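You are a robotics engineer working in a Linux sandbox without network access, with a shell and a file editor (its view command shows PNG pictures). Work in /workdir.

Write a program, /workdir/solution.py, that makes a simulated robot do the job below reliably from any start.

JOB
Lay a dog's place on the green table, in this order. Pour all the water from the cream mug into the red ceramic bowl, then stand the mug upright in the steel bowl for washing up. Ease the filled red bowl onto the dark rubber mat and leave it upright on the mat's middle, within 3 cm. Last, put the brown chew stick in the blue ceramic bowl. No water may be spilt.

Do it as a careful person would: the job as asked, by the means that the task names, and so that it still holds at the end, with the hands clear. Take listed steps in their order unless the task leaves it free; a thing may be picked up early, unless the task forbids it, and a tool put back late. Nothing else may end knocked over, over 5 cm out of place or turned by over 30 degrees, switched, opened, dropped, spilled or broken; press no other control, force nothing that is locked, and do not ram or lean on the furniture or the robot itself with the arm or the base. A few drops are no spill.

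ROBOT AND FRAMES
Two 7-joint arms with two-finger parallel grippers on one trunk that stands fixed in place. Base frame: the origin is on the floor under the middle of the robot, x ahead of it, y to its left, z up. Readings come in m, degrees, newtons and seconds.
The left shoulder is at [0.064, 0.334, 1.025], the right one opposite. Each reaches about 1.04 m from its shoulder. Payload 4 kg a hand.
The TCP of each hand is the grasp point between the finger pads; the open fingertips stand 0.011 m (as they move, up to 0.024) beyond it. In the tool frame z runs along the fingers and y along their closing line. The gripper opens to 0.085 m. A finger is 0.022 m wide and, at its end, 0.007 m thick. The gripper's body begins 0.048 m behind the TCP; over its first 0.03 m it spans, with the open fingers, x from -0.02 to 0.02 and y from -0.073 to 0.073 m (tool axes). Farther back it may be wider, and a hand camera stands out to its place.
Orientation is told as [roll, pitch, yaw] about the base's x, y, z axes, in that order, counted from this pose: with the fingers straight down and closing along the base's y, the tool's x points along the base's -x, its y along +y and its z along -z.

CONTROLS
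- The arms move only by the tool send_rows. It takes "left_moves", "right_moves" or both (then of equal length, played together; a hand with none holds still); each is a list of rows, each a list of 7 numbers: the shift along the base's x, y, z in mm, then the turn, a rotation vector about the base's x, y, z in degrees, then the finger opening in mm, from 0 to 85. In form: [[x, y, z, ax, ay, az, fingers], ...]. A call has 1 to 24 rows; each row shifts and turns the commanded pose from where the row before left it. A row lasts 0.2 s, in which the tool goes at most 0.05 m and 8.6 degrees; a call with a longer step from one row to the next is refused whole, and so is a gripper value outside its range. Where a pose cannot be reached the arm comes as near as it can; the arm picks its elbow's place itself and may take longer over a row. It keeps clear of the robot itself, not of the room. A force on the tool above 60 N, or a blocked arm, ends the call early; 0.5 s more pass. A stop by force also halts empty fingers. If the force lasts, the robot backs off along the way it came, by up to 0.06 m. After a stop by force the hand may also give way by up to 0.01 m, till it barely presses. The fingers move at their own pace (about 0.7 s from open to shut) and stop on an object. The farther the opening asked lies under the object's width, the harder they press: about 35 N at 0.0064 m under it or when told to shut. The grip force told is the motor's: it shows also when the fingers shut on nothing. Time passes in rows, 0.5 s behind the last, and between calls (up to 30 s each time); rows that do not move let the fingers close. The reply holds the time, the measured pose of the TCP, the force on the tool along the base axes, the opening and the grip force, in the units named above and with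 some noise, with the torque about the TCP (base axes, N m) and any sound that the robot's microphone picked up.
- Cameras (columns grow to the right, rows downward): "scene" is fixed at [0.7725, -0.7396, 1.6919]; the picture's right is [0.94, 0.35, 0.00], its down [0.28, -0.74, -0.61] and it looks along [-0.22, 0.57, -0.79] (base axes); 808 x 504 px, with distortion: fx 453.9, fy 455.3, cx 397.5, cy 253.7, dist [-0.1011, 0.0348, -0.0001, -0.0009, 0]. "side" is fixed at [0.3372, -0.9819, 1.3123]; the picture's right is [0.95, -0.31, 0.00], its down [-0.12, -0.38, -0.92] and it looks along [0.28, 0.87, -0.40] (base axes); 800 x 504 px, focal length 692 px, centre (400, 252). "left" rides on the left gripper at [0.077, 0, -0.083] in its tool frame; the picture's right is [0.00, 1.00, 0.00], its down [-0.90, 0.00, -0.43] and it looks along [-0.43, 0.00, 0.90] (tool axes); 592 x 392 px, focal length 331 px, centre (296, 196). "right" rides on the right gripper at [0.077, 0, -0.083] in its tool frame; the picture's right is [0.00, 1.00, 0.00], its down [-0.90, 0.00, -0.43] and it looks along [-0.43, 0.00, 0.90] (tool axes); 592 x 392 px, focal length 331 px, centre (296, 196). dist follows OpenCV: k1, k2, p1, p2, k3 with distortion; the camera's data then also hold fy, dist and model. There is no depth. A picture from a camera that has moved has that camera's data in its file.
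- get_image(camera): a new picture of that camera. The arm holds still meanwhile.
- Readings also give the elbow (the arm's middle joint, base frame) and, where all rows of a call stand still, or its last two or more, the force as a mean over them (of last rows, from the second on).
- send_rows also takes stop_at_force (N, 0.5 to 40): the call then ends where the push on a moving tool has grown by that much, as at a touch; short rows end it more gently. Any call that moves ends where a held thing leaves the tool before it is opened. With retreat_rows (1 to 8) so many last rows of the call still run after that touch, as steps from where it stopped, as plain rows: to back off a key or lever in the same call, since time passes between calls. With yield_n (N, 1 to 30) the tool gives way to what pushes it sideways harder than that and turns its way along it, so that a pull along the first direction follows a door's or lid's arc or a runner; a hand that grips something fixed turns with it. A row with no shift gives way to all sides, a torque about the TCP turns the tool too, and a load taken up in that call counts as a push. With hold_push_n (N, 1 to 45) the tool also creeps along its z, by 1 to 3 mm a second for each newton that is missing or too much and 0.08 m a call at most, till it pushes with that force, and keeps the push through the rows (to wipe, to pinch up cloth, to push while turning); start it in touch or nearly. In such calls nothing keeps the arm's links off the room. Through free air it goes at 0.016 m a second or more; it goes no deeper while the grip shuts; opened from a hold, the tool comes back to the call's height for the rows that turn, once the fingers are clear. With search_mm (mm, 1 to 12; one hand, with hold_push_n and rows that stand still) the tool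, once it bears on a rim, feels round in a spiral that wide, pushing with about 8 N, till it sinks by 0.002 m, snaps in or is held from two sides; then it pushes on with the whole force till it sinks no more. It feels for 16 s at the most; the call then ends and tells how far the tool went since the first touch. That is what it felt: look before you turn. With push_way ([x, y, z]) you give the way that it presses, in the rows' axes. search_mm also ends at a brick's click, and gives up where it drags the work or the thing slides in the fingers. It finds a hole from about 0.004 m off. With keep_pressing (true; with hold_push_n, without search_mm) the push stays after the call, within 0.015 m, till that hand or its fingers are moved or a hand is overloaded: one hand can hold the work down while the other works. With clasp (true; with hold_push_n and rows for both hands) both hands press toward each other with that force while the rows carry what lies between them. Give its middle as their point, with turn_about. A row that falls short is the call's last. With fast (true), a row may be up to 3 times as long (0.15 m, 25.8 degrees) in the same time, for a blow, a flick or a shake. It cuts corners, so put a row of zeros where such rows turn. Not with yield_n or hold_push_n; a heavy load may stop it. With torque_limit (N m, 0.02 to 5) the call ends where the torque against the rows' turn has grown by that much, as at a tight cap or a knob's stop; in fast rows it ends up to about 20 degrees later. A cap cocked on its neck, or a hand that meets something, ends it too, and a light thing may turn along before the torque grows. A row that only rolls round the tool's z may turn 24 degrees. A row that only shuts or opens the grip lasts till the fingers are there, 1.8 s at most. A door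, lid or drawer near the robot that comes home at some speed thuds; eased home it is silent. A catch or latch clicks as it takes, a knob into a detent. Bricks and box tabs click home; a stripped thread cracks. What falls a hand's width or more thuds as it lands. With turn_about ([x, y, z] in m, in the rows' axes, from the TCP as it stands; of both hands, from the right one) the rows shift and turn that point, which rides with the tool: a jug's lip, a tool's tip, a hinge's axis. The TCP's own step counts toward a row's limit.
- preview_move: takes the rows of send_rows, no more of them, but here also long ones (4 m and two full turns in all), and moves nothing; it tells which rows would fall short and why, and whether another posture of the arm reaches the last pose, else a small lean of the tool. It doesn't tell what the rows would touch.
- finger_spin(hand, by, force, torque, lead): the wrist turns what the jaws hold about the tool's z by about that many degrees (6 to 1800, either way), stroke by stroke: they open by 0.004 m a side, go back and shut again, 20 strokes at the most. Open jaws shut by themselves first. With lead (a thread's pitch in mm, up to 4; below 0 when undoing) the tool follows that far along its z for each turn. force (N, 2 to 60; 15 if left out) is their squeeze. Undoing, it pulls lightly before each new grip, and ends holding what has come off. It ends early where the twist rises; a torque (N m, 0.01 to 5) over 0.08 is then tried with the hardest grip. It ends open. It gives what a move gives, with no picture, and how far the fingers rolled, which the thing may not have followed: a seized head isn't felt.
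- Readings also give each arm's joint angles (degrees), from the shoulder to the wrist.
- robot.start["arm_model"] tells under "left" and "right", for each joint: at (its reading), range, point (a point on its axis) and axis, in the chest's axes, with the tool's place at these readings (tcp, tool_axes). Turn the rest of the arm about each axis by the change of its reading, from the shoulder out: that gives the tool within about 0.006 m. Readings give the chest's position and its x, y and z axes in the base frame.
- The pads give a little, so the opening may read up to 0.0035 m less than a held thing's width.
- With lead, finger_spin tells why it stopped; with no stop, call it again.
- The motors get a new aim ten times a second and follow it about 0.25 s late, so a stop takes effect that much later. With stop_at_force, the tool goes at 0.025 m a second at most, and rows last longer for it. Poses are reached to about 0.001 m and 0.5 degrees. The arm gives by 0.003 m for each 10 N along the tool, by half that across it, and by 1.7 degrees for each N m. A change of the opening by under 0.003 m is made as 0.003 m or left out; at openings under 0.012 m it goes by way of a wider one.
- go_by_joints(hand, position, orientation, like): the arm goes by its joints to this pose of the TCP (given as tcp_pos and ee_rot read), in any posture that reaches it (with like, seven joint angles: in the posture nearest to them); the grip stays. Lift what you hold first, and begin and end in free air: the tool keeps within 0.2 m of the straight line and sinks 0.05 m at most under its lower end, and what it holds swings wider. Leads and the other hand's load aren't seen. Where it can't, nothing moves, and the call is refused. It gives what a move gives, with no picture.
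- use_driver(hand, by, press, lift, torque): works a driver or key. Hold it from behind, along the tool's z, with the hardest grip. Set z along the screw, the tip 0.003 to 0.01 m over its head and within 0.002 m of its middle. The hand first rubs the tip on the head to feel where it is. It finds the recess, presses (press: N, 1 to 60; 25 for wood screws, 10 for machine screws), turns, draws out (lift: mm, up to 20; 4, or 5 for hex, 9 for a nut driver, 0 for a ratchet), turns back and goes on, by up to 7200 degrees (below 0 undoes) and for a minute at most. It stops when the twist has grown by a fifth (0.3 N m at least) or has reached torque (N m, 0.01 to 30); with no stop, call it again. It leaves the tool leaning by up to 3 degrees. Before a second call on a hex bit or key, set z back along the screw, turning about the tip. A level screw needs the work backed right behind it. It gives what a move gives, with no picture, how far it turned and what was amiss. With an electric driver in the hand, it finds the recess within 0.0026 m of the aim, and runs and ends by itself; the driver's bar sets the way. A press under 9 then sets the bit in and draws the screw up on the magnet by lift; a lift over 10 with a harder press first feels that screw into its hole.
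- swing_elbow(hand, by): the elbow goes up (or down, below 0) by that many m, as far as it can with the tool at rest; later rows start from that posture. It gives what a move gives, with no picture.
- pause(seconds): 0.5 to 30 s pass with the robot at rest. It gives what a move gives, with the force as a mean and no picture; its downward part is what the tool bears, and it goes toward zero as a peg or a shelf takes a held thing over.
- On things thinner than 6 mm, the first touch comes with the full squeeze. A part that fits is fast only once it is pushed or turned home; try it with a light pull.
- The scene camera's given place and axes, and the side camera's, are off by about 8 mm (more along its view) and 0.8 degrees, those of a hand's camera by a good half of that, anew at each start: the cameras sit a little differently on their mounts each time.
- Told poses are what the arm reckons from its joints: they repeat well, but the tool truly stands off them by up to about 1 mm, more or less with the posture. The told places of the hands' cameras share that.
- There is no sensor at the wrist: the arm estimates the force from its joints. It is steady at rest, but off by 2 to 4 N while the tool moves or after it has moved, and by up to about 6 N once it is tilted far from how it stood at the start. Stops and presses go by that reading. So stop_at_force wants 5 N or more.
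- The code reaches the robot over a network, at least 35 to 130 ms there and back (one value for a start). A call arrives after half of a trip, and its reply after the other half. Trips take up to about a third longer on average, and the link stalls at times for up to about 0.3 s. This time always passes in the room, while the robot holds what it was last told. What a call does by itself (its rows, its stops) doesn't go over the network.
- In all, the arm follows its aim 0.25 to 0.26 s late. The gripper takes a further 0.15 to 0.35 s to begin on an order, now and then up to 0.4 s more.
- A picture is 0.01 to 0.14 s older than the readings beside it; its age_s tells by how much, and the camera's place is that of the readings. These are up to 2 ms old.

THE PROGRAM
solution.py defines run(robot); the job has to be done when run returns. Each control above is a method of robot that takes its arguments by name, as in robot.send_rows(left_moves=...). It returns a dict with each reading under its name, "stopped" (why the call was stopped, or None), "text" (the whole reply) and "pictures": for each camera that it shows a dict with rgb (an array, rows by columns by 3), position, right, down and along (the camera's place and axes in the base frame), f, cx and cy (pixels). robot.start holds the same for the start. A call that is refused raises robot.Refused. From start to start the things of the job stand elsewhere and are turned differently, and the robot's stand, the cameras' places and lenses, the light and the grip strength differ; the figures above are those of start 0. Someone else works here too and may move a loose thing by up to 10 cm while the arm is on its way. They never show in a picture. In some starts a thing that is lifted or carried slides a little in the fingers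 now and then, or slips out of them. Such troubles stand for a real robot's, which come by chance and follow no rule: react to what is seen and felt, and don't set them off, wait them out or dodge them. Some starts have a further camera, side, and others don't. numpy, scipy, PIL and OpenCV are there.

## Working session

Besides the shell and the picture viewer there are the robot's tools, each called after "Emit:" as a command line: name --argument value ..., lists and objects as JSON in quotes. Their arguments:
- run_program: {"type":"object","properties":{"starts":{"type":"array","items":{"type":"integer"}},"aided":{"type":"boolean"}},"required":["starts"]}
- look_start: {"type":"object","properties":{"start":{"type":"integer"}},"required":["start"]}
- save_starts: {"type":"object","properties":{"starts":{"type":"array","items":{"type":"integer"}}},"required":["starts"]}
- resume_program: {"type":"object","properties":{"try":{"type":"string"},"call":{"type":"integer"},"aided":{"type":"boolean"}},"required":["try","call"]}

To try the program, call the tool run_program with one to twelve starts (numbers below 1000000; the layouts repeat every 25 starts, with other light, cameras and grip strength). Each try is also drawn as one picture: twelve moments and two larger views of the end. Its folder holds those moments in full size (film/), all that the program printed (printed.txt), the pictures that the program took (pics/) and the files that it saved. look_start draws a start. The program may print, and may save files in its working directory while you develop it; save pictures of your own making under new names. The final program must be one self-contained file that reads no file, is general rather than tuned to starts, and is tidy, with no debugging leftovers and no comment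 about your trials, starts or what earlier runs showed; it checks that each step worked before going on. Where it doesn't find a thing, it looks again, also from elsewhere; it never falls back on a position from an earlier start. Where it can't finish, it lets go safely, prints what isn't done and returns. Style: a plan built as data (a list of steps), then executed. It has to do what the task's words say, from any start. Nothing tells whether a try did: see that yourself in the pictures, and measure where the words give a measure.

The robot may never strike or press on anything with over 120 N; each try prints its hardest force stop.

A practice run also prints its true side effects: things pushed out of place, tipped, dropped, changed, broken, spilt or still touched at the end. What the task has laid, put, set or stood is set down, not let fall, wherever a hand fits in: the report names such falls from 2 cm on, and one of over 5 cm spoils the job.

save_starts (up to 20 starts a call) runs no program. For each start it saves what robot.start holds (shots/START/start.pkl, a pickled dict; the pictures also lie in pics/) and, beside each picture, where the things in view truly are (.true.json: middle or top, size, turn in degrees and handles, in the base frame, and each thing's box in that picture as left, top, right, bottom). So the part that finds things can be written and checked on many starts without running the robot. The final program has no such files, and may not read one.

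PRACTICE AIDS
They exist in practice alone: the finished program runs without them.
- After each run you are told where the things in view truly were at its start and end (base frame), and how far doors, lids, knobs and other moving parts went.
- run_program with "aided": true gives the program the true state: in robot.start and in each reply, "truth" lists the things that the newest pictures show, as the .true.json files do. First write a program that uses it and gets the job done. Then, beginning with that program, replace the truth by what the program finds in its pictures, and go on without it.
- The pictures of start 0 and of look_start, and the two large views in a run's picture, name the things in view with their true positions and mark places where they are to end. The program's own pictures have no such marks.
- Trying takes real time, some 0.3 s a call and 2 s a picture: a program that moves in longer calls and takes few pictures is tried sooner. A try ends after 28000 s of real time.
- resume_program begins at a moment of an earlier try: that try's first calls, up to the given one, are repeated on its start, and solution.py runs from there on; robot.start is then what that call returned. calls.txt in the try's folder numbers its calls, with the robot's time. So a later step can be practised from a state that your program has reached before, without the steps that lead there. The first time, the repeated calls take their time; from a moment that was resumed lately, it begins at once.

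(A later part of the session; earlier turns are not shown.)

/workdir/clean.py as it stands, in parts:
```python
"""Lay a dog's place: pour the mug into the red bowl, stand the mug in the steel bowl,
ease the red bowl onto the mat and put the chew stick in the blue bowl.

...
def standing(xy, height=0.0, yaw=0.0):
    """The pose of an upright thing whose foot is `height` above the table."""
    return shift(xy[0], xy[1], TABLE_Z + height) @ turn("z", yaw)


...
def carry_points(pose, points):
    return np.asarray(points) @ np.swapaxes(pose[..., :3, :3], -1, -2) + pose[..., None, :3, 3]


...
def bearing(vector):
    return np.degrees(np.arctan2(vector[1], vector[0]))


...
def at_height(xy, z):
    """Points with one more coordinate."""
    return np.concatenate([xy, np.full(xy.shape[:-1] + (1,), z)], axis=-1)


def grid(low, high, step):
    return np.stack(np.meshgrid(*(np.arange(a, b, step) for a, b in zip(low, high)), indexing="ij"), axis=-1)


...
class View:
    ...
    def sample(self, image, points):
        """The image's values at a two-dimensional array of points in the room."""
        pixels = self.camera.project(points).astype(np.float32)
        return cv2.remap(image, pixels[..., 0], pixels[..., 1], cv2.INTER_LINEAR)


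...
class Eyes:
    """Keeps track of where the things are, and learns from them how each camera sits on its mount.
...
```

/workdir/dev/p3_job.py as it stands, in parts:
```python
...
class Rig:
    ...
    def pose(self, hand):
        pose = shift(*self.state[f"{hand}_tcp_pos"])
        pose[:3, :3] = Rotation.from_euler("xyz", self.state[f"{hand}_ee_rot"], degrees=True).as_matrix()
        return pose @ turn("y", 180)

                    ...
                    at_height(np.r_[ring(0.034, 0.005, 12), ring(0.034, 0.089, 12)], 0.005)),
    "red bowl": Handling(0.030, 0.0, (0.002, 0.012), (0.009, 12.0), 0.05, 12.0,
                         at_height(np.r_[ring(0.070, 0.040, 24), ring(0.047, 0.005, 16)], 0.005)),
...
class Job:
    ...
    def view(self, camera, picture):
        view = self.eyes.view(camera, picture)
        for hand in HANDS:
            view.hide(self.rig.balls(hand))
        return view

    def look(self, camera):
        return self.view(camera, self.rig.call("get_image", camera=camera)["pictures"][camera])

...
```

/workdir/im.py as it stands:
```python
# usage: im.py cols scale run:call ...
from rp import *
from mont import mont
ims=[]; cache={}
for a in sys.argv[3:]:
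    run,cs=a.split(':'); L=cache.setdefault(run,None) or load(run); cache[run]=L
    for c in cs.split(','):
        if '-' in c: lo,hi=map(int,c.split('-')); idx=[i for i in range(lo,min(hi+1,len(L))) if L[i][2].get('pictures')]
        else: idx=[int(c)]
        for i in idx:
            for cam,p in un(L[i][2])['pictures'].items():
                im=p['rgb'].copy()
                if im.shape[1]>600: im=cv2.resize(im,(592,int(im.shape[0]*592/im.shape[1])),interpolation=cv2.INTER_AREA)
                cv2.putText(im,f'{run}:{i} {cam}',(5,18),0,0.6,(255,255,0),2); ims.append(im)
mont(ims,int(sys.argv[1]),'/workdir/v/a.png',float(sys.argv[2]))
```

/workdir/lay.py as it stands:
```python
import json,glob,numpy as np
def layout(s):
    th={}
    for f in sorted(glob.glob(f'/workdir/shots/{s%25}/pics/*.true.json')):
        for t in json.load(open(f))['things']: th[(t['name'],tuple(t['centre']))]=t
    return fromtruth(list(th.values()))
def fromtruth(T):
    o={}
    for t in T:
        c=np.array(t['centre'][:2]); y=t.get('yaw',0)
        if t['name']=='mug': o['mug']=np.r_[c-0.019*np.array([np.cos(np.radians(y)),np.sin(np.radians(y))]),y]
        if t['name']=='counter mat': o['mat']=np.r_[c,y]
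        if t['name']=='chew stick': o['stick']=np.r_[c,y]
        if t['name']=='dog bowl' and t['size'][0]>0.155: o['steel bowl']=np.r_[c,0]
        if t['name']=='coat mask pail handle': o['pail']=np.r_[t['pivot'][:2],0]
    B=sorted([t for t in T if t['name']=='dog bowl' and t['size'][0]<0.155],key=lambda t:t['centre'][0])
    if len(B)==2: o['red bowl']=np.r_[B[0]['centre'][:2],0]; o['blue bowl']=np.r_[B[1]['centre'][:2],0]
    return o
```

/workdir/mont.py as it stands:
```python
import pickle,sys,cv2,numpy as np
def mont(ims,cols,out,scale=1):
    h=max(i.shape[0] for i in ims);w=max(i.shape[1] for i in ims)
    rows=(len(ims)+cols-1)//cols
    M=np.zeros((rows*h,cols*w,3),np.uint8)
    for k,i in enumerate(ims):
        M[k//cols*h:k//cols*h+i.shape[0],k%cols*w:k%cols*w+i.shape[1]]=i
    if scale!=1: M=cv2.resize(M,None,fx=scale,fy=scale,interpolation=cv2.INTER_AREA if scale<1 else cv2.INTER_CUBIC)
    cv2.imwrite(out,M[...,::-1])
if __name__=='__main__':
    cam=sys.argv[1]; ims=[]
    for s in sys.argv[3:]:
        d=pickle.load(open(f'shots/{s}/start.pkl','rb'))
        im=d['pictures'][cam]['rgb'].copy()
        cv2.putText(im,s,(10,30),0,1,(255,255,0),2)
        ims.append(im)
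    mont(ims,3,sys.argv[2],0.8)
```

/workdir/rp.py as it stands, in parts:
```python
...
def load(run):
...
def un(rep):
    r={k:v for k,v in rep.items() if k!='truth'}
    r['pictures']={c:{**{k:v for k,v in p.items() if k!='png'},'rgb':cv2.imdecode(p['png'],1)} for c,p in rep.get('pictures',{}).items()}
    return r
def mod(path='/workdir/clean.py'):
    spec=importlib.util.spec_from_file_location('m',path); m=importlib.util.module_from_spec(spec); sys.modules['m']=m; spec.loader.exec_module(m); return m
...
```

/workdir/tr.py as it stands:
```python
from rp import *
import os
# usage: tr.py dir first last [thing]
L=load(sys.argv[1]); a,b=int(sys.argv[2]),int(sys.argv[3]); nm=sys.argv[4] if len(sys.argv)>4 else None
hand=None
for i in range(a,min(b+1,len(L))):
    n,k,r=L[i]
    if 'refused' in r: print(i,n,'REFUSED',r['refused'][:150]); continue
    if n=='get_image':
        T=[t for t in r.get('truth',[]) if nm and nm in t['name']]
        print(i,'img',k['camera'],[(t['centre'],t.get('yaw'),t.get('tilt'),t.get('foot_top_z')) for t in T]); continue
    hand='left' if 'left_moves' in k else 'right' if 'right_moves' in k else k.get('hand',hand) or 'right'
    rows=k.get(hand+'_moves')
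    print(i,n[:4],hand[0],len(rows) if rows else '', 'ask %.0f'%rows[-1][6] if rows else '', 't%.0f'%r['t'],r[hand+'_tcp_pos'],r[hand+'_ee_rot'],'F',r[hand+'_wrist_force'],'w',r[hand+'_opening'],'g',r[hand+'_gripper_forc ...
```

```bash
cd /workdir && python3 im.py 4 0.66 16_15:28,30,37 16_17:97,99,102,104,106
```

```text
(no output)
```

View /workdir/v/a.png

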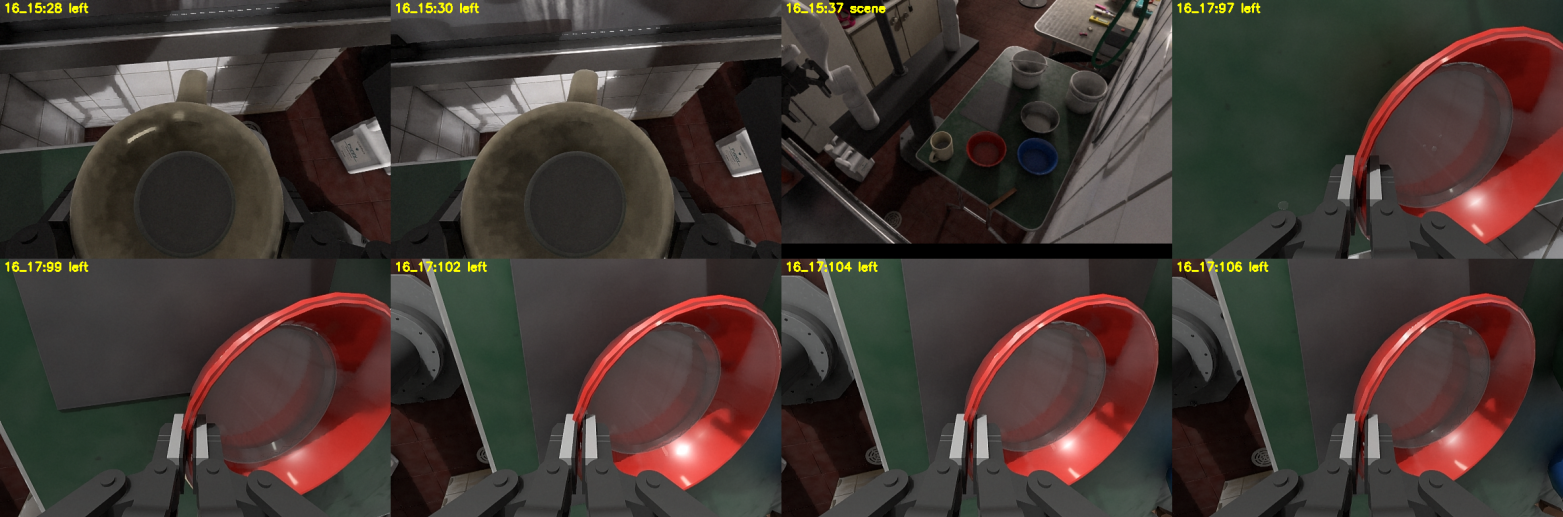

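```bash
cd /workdir && python3 - <<'E'
from rp import *
from mont import mont
ims=[]
for tag in ['16_12','16_13','16_14','16_15','16_16','16_17','16_18','16_19','15_1','15_2','15_8','15_11']:
    L=load(tag)
    # last right-hand lookout picture
    idx=[i for i,(n,k,r) in enumerate(L) if n=='get_image' and k['camera']=='right']
    im=un(L[idx[-2]][2])['pictures']['right']['rgb']
    im=np.clip(255*(im/255.)**0.7,0,255).astype(np.uint8).copy()
    cv2.putText(im,tag,(5,18),0,0.6,(255,255,0),2); ims.append(im)
mont(ims,3,'/workdir/v/a.png',1.0)
L=load('16_17'); print([t for t in L[0][2]['truth'] if t['name'] in('mug','chew stick')])
E
```

```text
[{'name': 'mug', 'centre': [0.455, -0.156, 0.847], 'size': [0.116, 0.078, 0.095], 'yaw': -101.0, 'tilt': 0, 'foot_top_z': [0.799, 0.894], 'handles': [[0.445, -0.208, 0.855]]}, {'name': 'chew stick', 'centre': [0.848, -0.188, 0.807], 'size': [0.12, 0.016, 0.016], 'yaw': 143.0, 'tilt': 0, 'foot_top_z': [0.799, 0.815]}]
```

View /workdir/v/a.png

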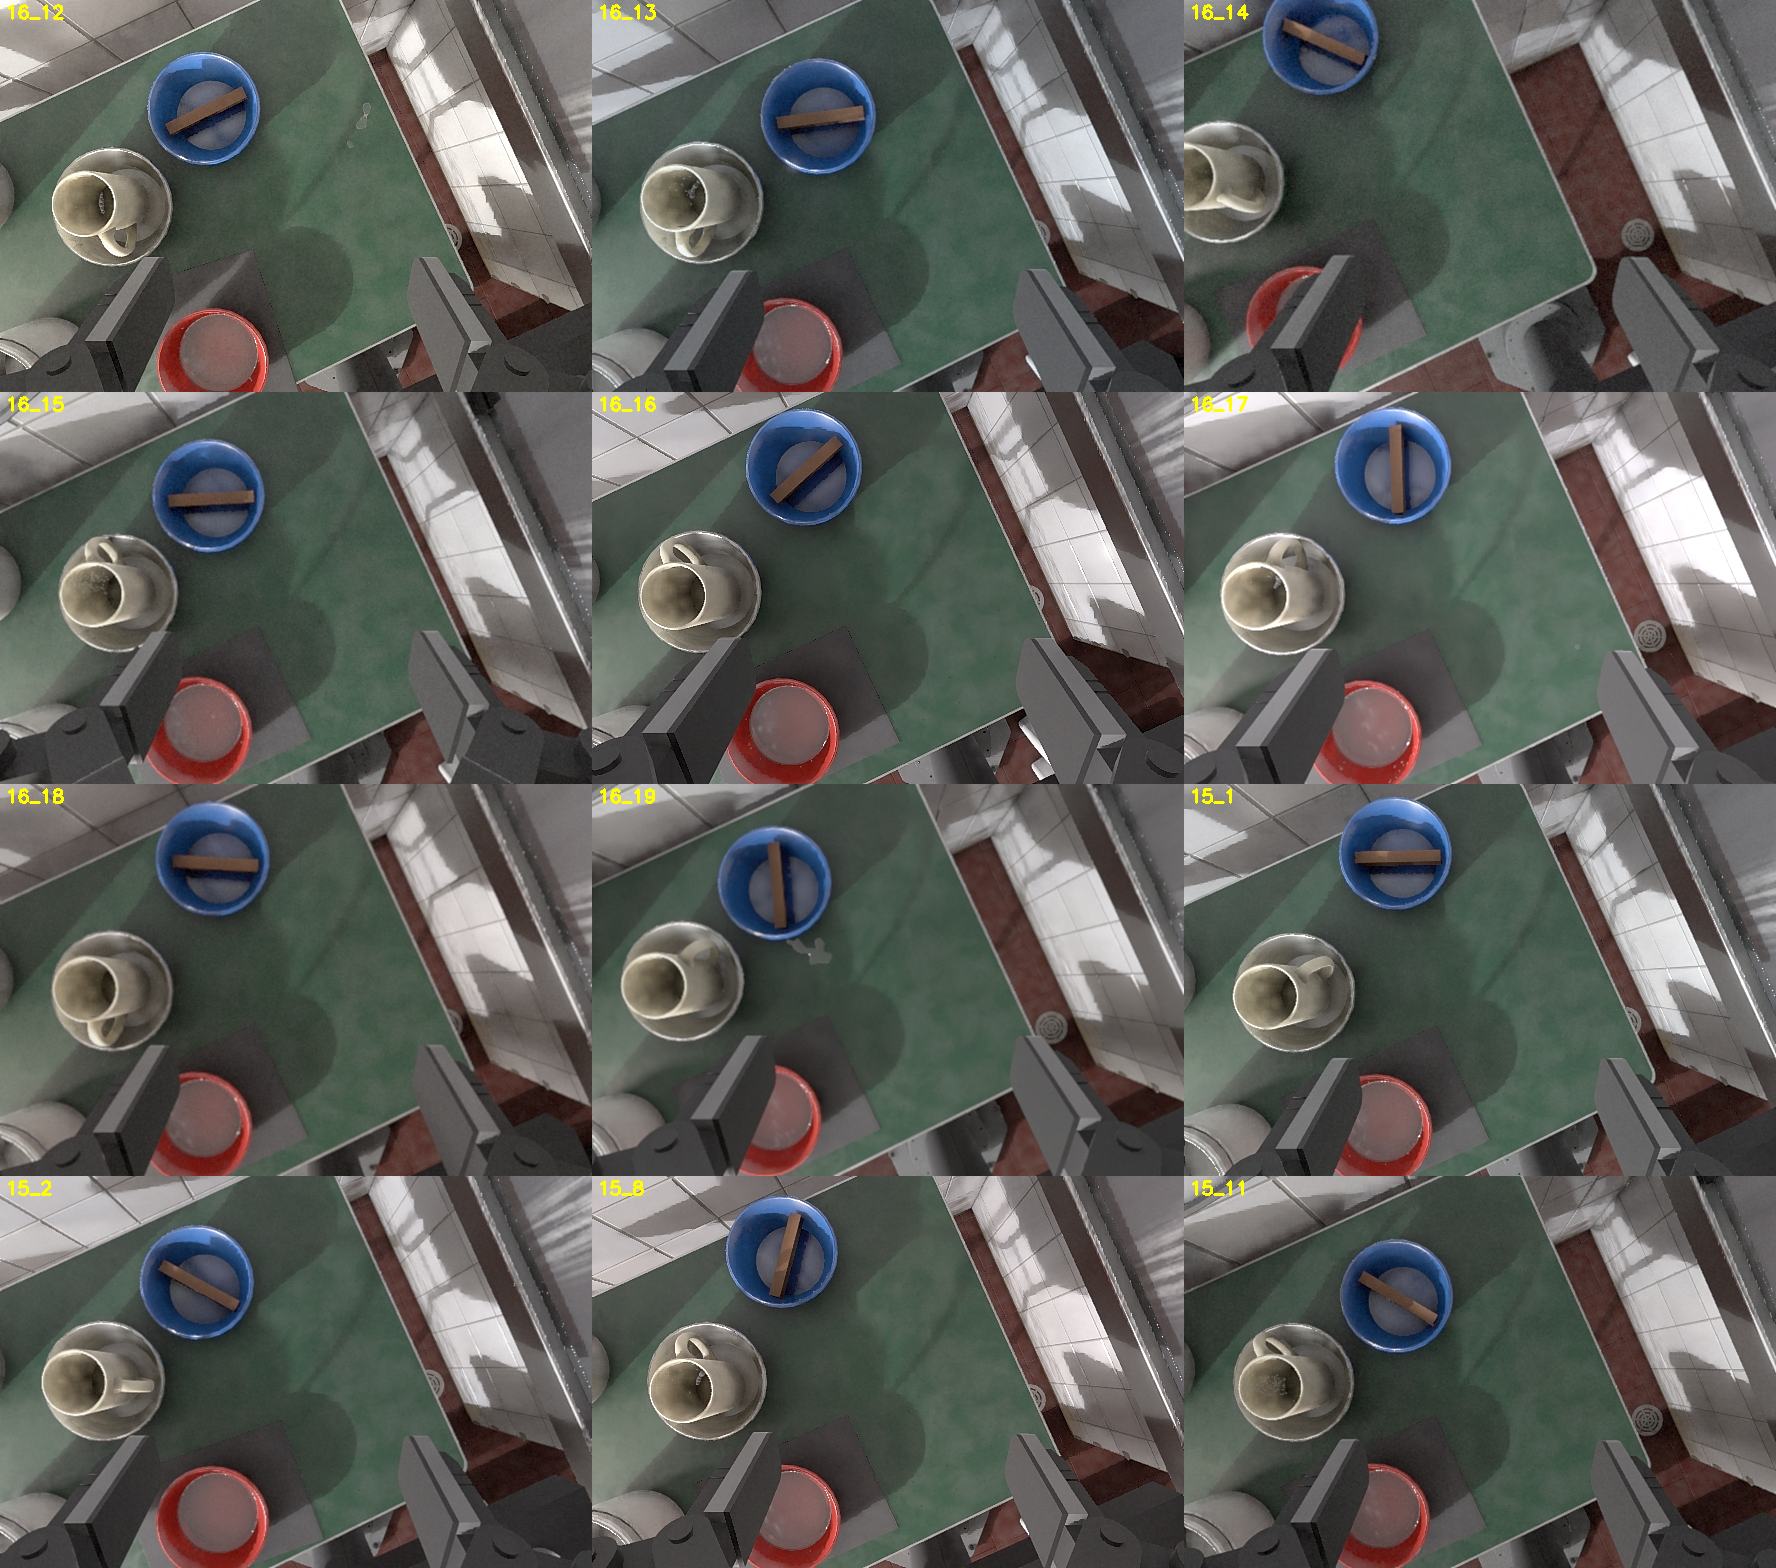

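```bash
cd /workdir && python3 tr.py 16_19 28 60 mug | cut -c1-140 | grep -v "img s"; python3 - <<'E'
from rp import *
from mont import mont
ims=[]
L=load('16_19')
for i in range(32,60):
    n,k,r=L[i]
    if n=='get_image' and k['camera'] in('left','right'):
        im=un(r)['pictures'][k['camera']]['rgb']
        im=np.clip(255*(im/255.)**0.7,0,255).astype(np.uint8).copy()
        cv2.putText(im,str(i),(5,18),0,0.6,(255,255,0),2); ims.append(im)
mont(ims,3,'/workdir/v/a.png',1.0)
E
```

```text
28 img left [([0.459, -0.164, 0.857], -45.0, 0, [0.81, 0.905])]
29 send l 6 ask 0 t73 [0.4442, -0.1482, 0.9348] [-0.7, 44.7, 116.7] F [1.1, -4.2, -4.6] w 0.0788 g 41.0 
30 img left [([0.458, -0.164, 0.908], -45.0, 1, [0.86, 0.956])]
32 send l 18 ask 0 t78 [0.6558, -0.0034, 0.9342] [-1.0, 43.9, 96.3] F [-1.8, -2.6, -3.1] w 0.0788 g 41.4 
33 img left [([0.665, -0.023, 0.907], -65.0, 2, [0.858, 0.956])]
34 send l 12 ask 0 t82 [0.6609, 0.002, 0.9444] [-24.8, 22.0, 83.1] F [0.6, -1.7, -3.8] w 0.0788 g 41.1 
35 img left [([0.679, -0.007, 0.917], -62.0, 31, [0.846, 0.988])]
36 send l 11 ask 0 t85 [0.6592, 0.0015, 0.9407] [-33.3, 9.0, 80.8] F [-1.6, -1.8, -4.3] w 0.0788 g 40.9 
37 img left [([0.682, -0.002, 0.916], -58.0, 46, [0.841, 0.992])]
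39 send l 11 ask 0 t89 [0.6558, -0.0032, 0.9323] [-41.7, -3.4, 80.3] F [-0.7, -2.2, -3.0] w 0.0788 g 41.1 
40 img left [([0.683, -0.002, 0.912], -54.0, 61, [0.838, 0.986])]
42 send l 9 ask 0 t92 [0.6521, -0.0068, 0.922] [-48.1, -13.4, 81.4] F [-1.1, -4.0, -4.0] w 0.0788 g 42.2 
43 img left [([0.682, -0.003, 0.906], -49.0, 73, [0.837, 0.976])]
45 send l 10 ask 0 t95 [0.6458, -0.0131, 0.9106] [-55.8, -23.5, 83.7] F [0.0, -1.2, -2.8] w 0.0788 g 41.5 
46 img left [([0.678, -0.007, 0.9], -44.0, 85, [0.838, 0.962])]
48 send l 11 ask 0 t99 [0.6397, -0.02, 0.9161] [-65.8, -34.6, 88.9] F [-1.2, -1.8, -2.9] w 0.0788 g 41.8 
49 img left [([0.672, -0.012, 0.912], -38.0, 100, [0.847, 0.977])]
51 send l 10 ask 0 t102 [0.6328, -0.0275, 0.9185] [-78.5, -44.6, 97.0] F [0.0, -2.2, -3.1] w 0.0788 g 41.4 
52 img left [([0.666, -0.02, 0.922], -33.0, 113, [0.85, 0.994])]
54 paus l   t106 [0.6329, -0.0273, 0.9185] [-78.4, -44.6, 97.0] F [0.0, -2.2, -3.3] w 0.0788 g 41.5 
55 send l 13 ask 0 t110 [0.6538, -0.0041, 0.9345] [-39.7, -0.5, 80.1] F [-0.7, -1.1, -4.3] w 0.0788 g 41.2 
56 img left [([0.681, -0.004, 0.914], -55.0, 58, [0.839, 0.988])]
57 send l 13 ask 0 t113 [0.6537, -0.0035, 0.9368] [-0.8, 44.1, 96.5] F [0.0, -1.6, -2.0] w 0.0788 g 41.0 
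58 img left [([0.662, -0.023, 0.909], -65.0, 1, [0.86, 0.958])]
59 img left [([0.662, -0.023, 0.909], -65.0, 1, [0.86, 0.958])]
60 send l 12 ask 0 t116 [0.684, 0.1382, 0.9365] [-0.9, 44.1, 96.4] F [-1.0, -2.6, -2.6] w 0.0788 g 41.6 
```

View /workdir/v/a.png

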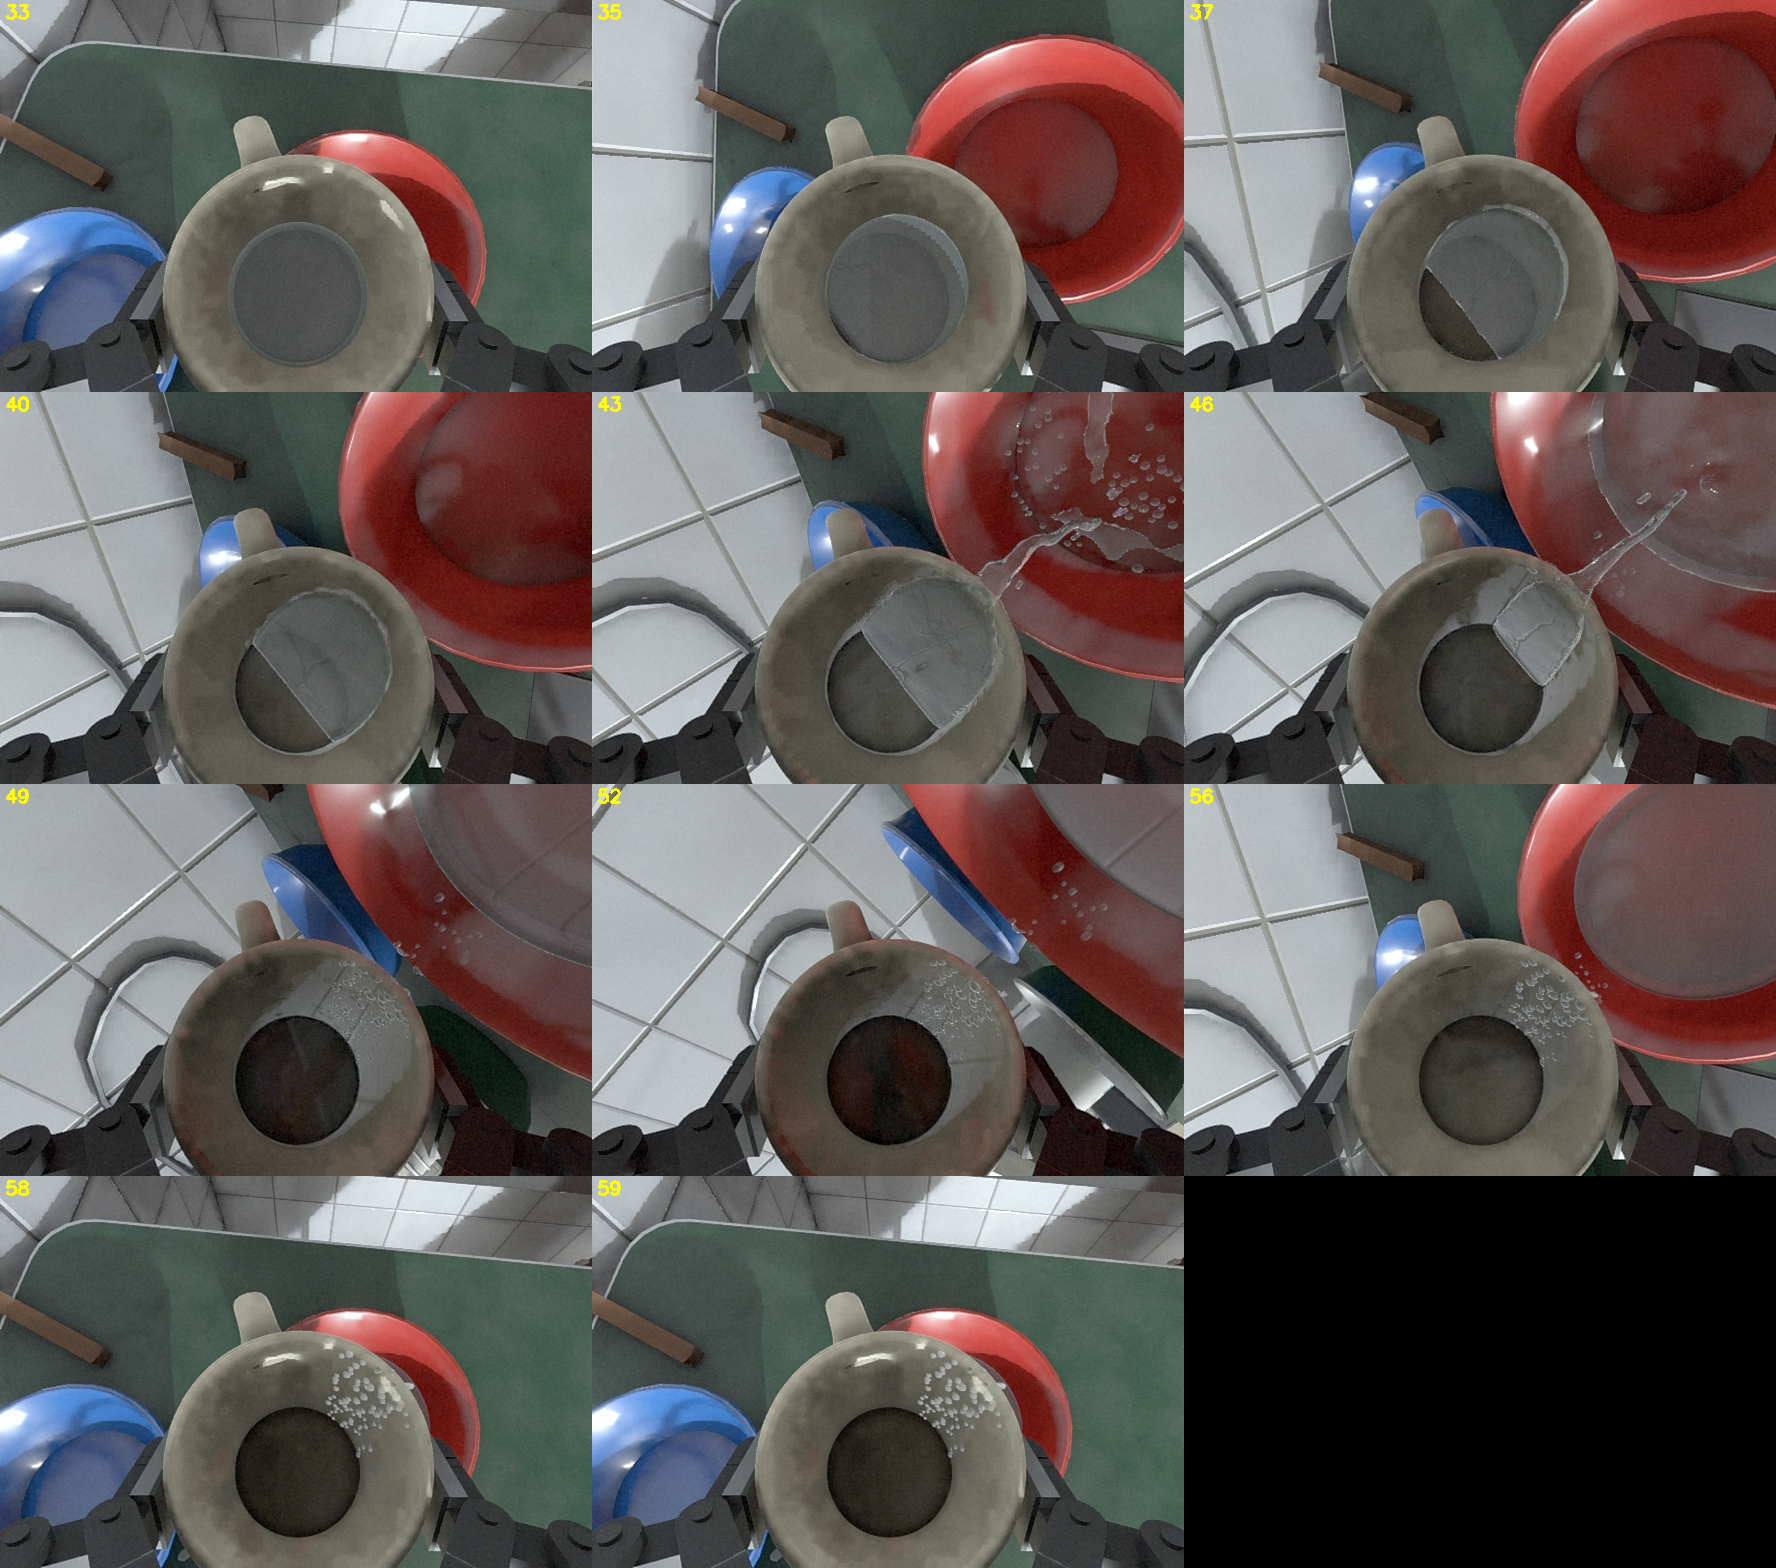

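```bash
cd /workdir && cat > wet.py <<'E'
"""rectified table round the pour spot; pour direction = +x (right)"""
from rp import *
from mont import mont
m=mod()
def wet(tag):
    L=load(tag); st=un(L[0][2])
    pause=[i for i,e in enumerate(L) if e[0]=='pause'][-1]
    T={}
    for n,k,r in L[:20]:
        if r.get('pictures') and r.get('truth'): T.update(fromtruth(r['truth']))
    bowl=T['red bowl'][:2]
    mug=[t for n,k,r in L[pause-3:pause] for t in r.get('truth',[]) if t['name']=='mug' and r.get('pictures')][-1]
    hand=[h for h in m.HANDS if L[pause][2][h+'_tcp_pos'][2]<1.0][0]
    e=L[pause][2][hand+'_ee_rot']
    d=bowl-np.array(mug['centre'][:2]); way=m.bearing(d)
    eyes=m.Eyes(st)
    g=m.grid((-0.22,-0.16),(0.22,0.16),0.00075).transpose(1,0,2)[::-1]
    P=m.carry_points(m.standing(bowl,0,way),m.at_height(g,0.0))
    idx=[i for i,(n,k,r) in enumerate(L) if n=='get_image' and k['camera'] in m.HANDS and r[k['camera']+'_tcp_pos'][2]>1.1][-4:]
    S=[]
    for i in idx:
        c=L[i][1]['camera']; v=eyes.view(c,un(L[i][2])['pictures'][c])
        im=v.sample(v.rgb,P); gr=cv2.blur(v.sample(v.colours['green'],P),(41,41))
        S.append((gr,im))
    # the view with most green in the middle
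    gr,im=max(S,key=lambda s:s[0].mean())
    im=np.clip(255*(im/np.percentile(im,97)/1.1)**0.8,0,255).astype(np.uint8).copy()
    cv2.circle(im,(int(0.22/0.00075),int(0.16/0.00075)),100,(255,255,0),1)
    cv2.putText(im,tag,(5,22),0,0.8,(255,255,0),2)
    return im
if __name__=='__main__':
    mont([wet(t) for t in sys.argv[2:]],int(sys.argv[1]),'/workdir/v/a.png',0.62)
E
python3 wet.py 5 13_6 14_0 14_3 14_5 14_7 15_1 15_2 15_8 15_9 15_10 15_11 16_12 16_13 16_14 16_15 16_16 16_17 16_18 16_19
```

```text
Traceback (most recent call last):
  File "/workdir/wet.py", line 32, in <module>
    mont([wet(t) for t in sys.argv[2:]],int(sys.argv[1]),'/workdir/v/a.png',0.62)
          ~~~^^^
  File "/workdir/wet.py", line 19, in wet
    idx=[i for i,(n,k,r) in enumerate(L) if n=='get_image' and k['camera'] in m.HANDS and r[k['camera']+'_tcp_pos'][2]>1.1][-4:]
                                                                                          ~^^^^^^^^^^^^^^^^^^^^^^^^
KeyError: 'right_tcp_pos'
```

View /workdir/v/a.png

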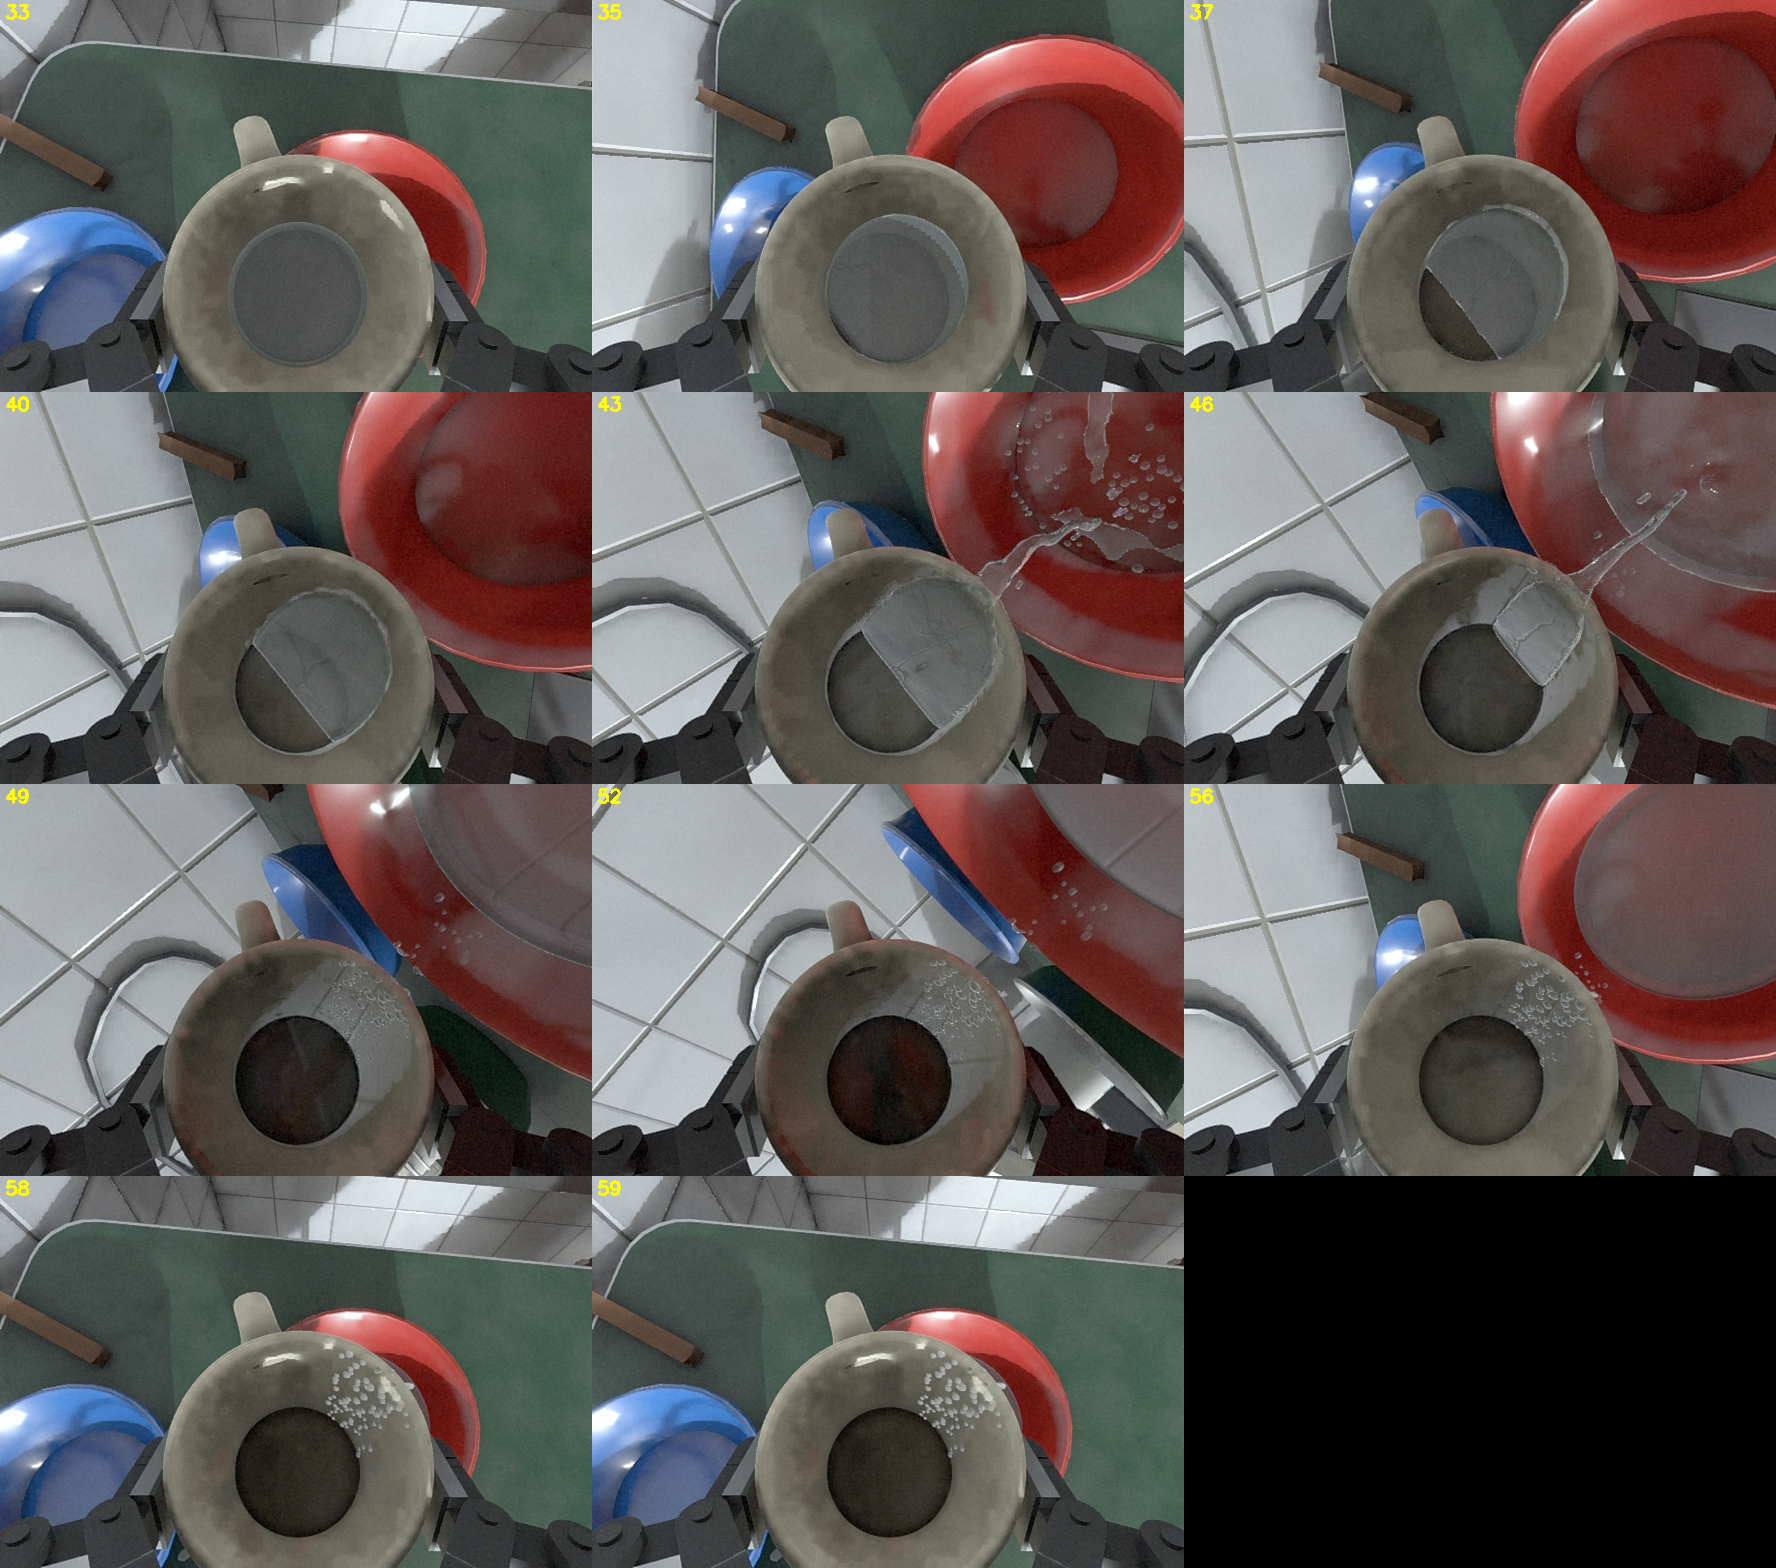

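```bash
cd /workdir && sed -i "s/r\[k\['camera'\]+'_tcp_pos'\]\[2\]>1.1/r['pictures'][k['camera']]['position'][2]>1.15/" wet.py && python3 wet.py 5 13_6 14_0 14_3 14_5 14_7 15_1 15_2 15_8 15_9 15_10 15_11 16_12 16_13 16_14 16_15 16_16 16_17 16_18 16_19 && echo ok
```

```text
ok
```

View /workdir/v/a.png

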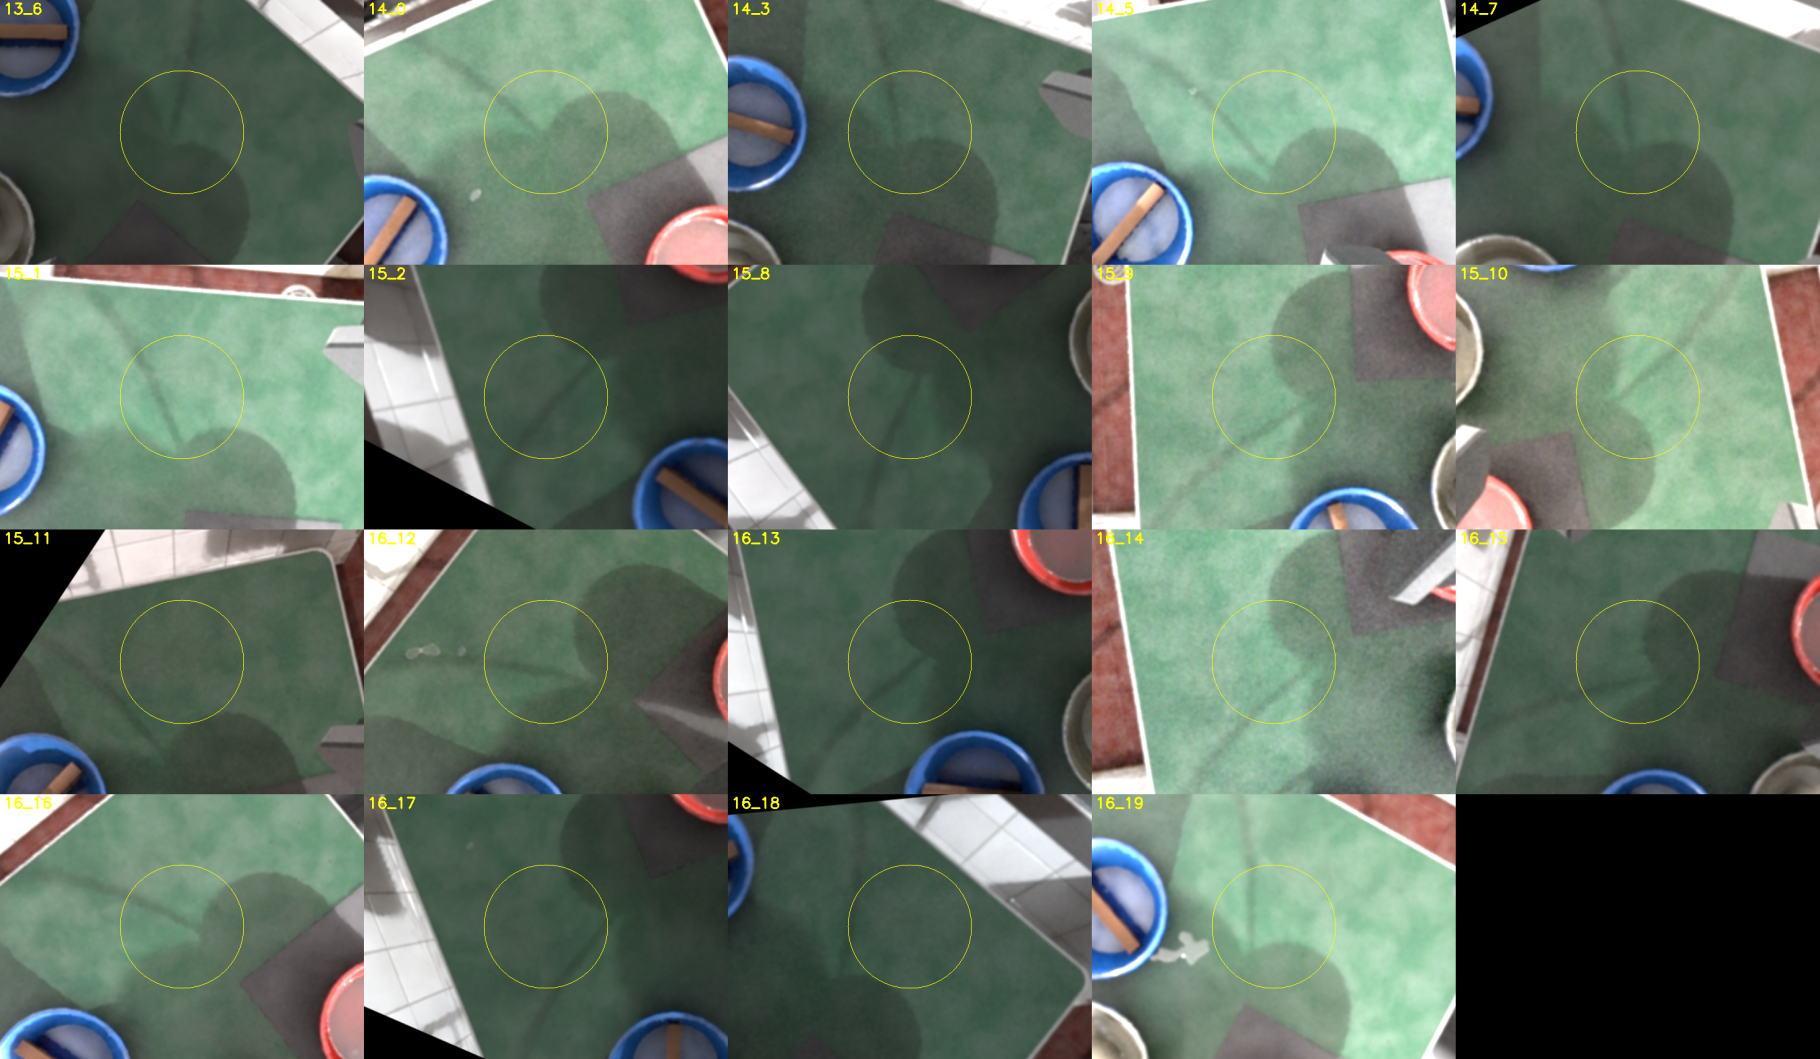

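```bash
cd /workdir && cat > pourpics.py <<'E'
from rp import *
from mont import mont
want=float(sys.argv[1]); ims=[]
for tag in sys.argv[2:]:
    L=load(tag); bestd=1e9
    pause=[i for i,e in enumerate(L) if e[0]=='pause'][-1]
    for n,k,r in L[:pause+1]:
        if n=='get_image' and k['camera'] in('left','right'):
            t=[t for t in r.get('truth',[]) if t['name']=='mug']
            if t and abs(t[0]['tilt']-want)<bestd: bestd=abs(t[0]['tilt']-want); im=un(r)['pictures'][k['camera']]['rgb']; tl=t[0]['tilt']
    im=np.clip(255*(im/255.)**0.7,0,255).astype(np.uint8).copy()
    cv2.putText(im,'%s %d'%(tag,tl),(5,28),0,1.0,(255,255,0),2); ims.append(im)
mont(ims,5 if len(ims)>12 else 4,'/workdir/v/a.png',0.6 if len(ims)>12 else 0.75)
E
python3 pourpics.py 60 13_6 14_0 14_3 14_5 14_7 15_1 15_2 15_8 15_9 15_10 15_11 16_12 16_13 16_14 16_15 16_16 16_17 16_18 16_19 && echo ok
```

```text
ok
```

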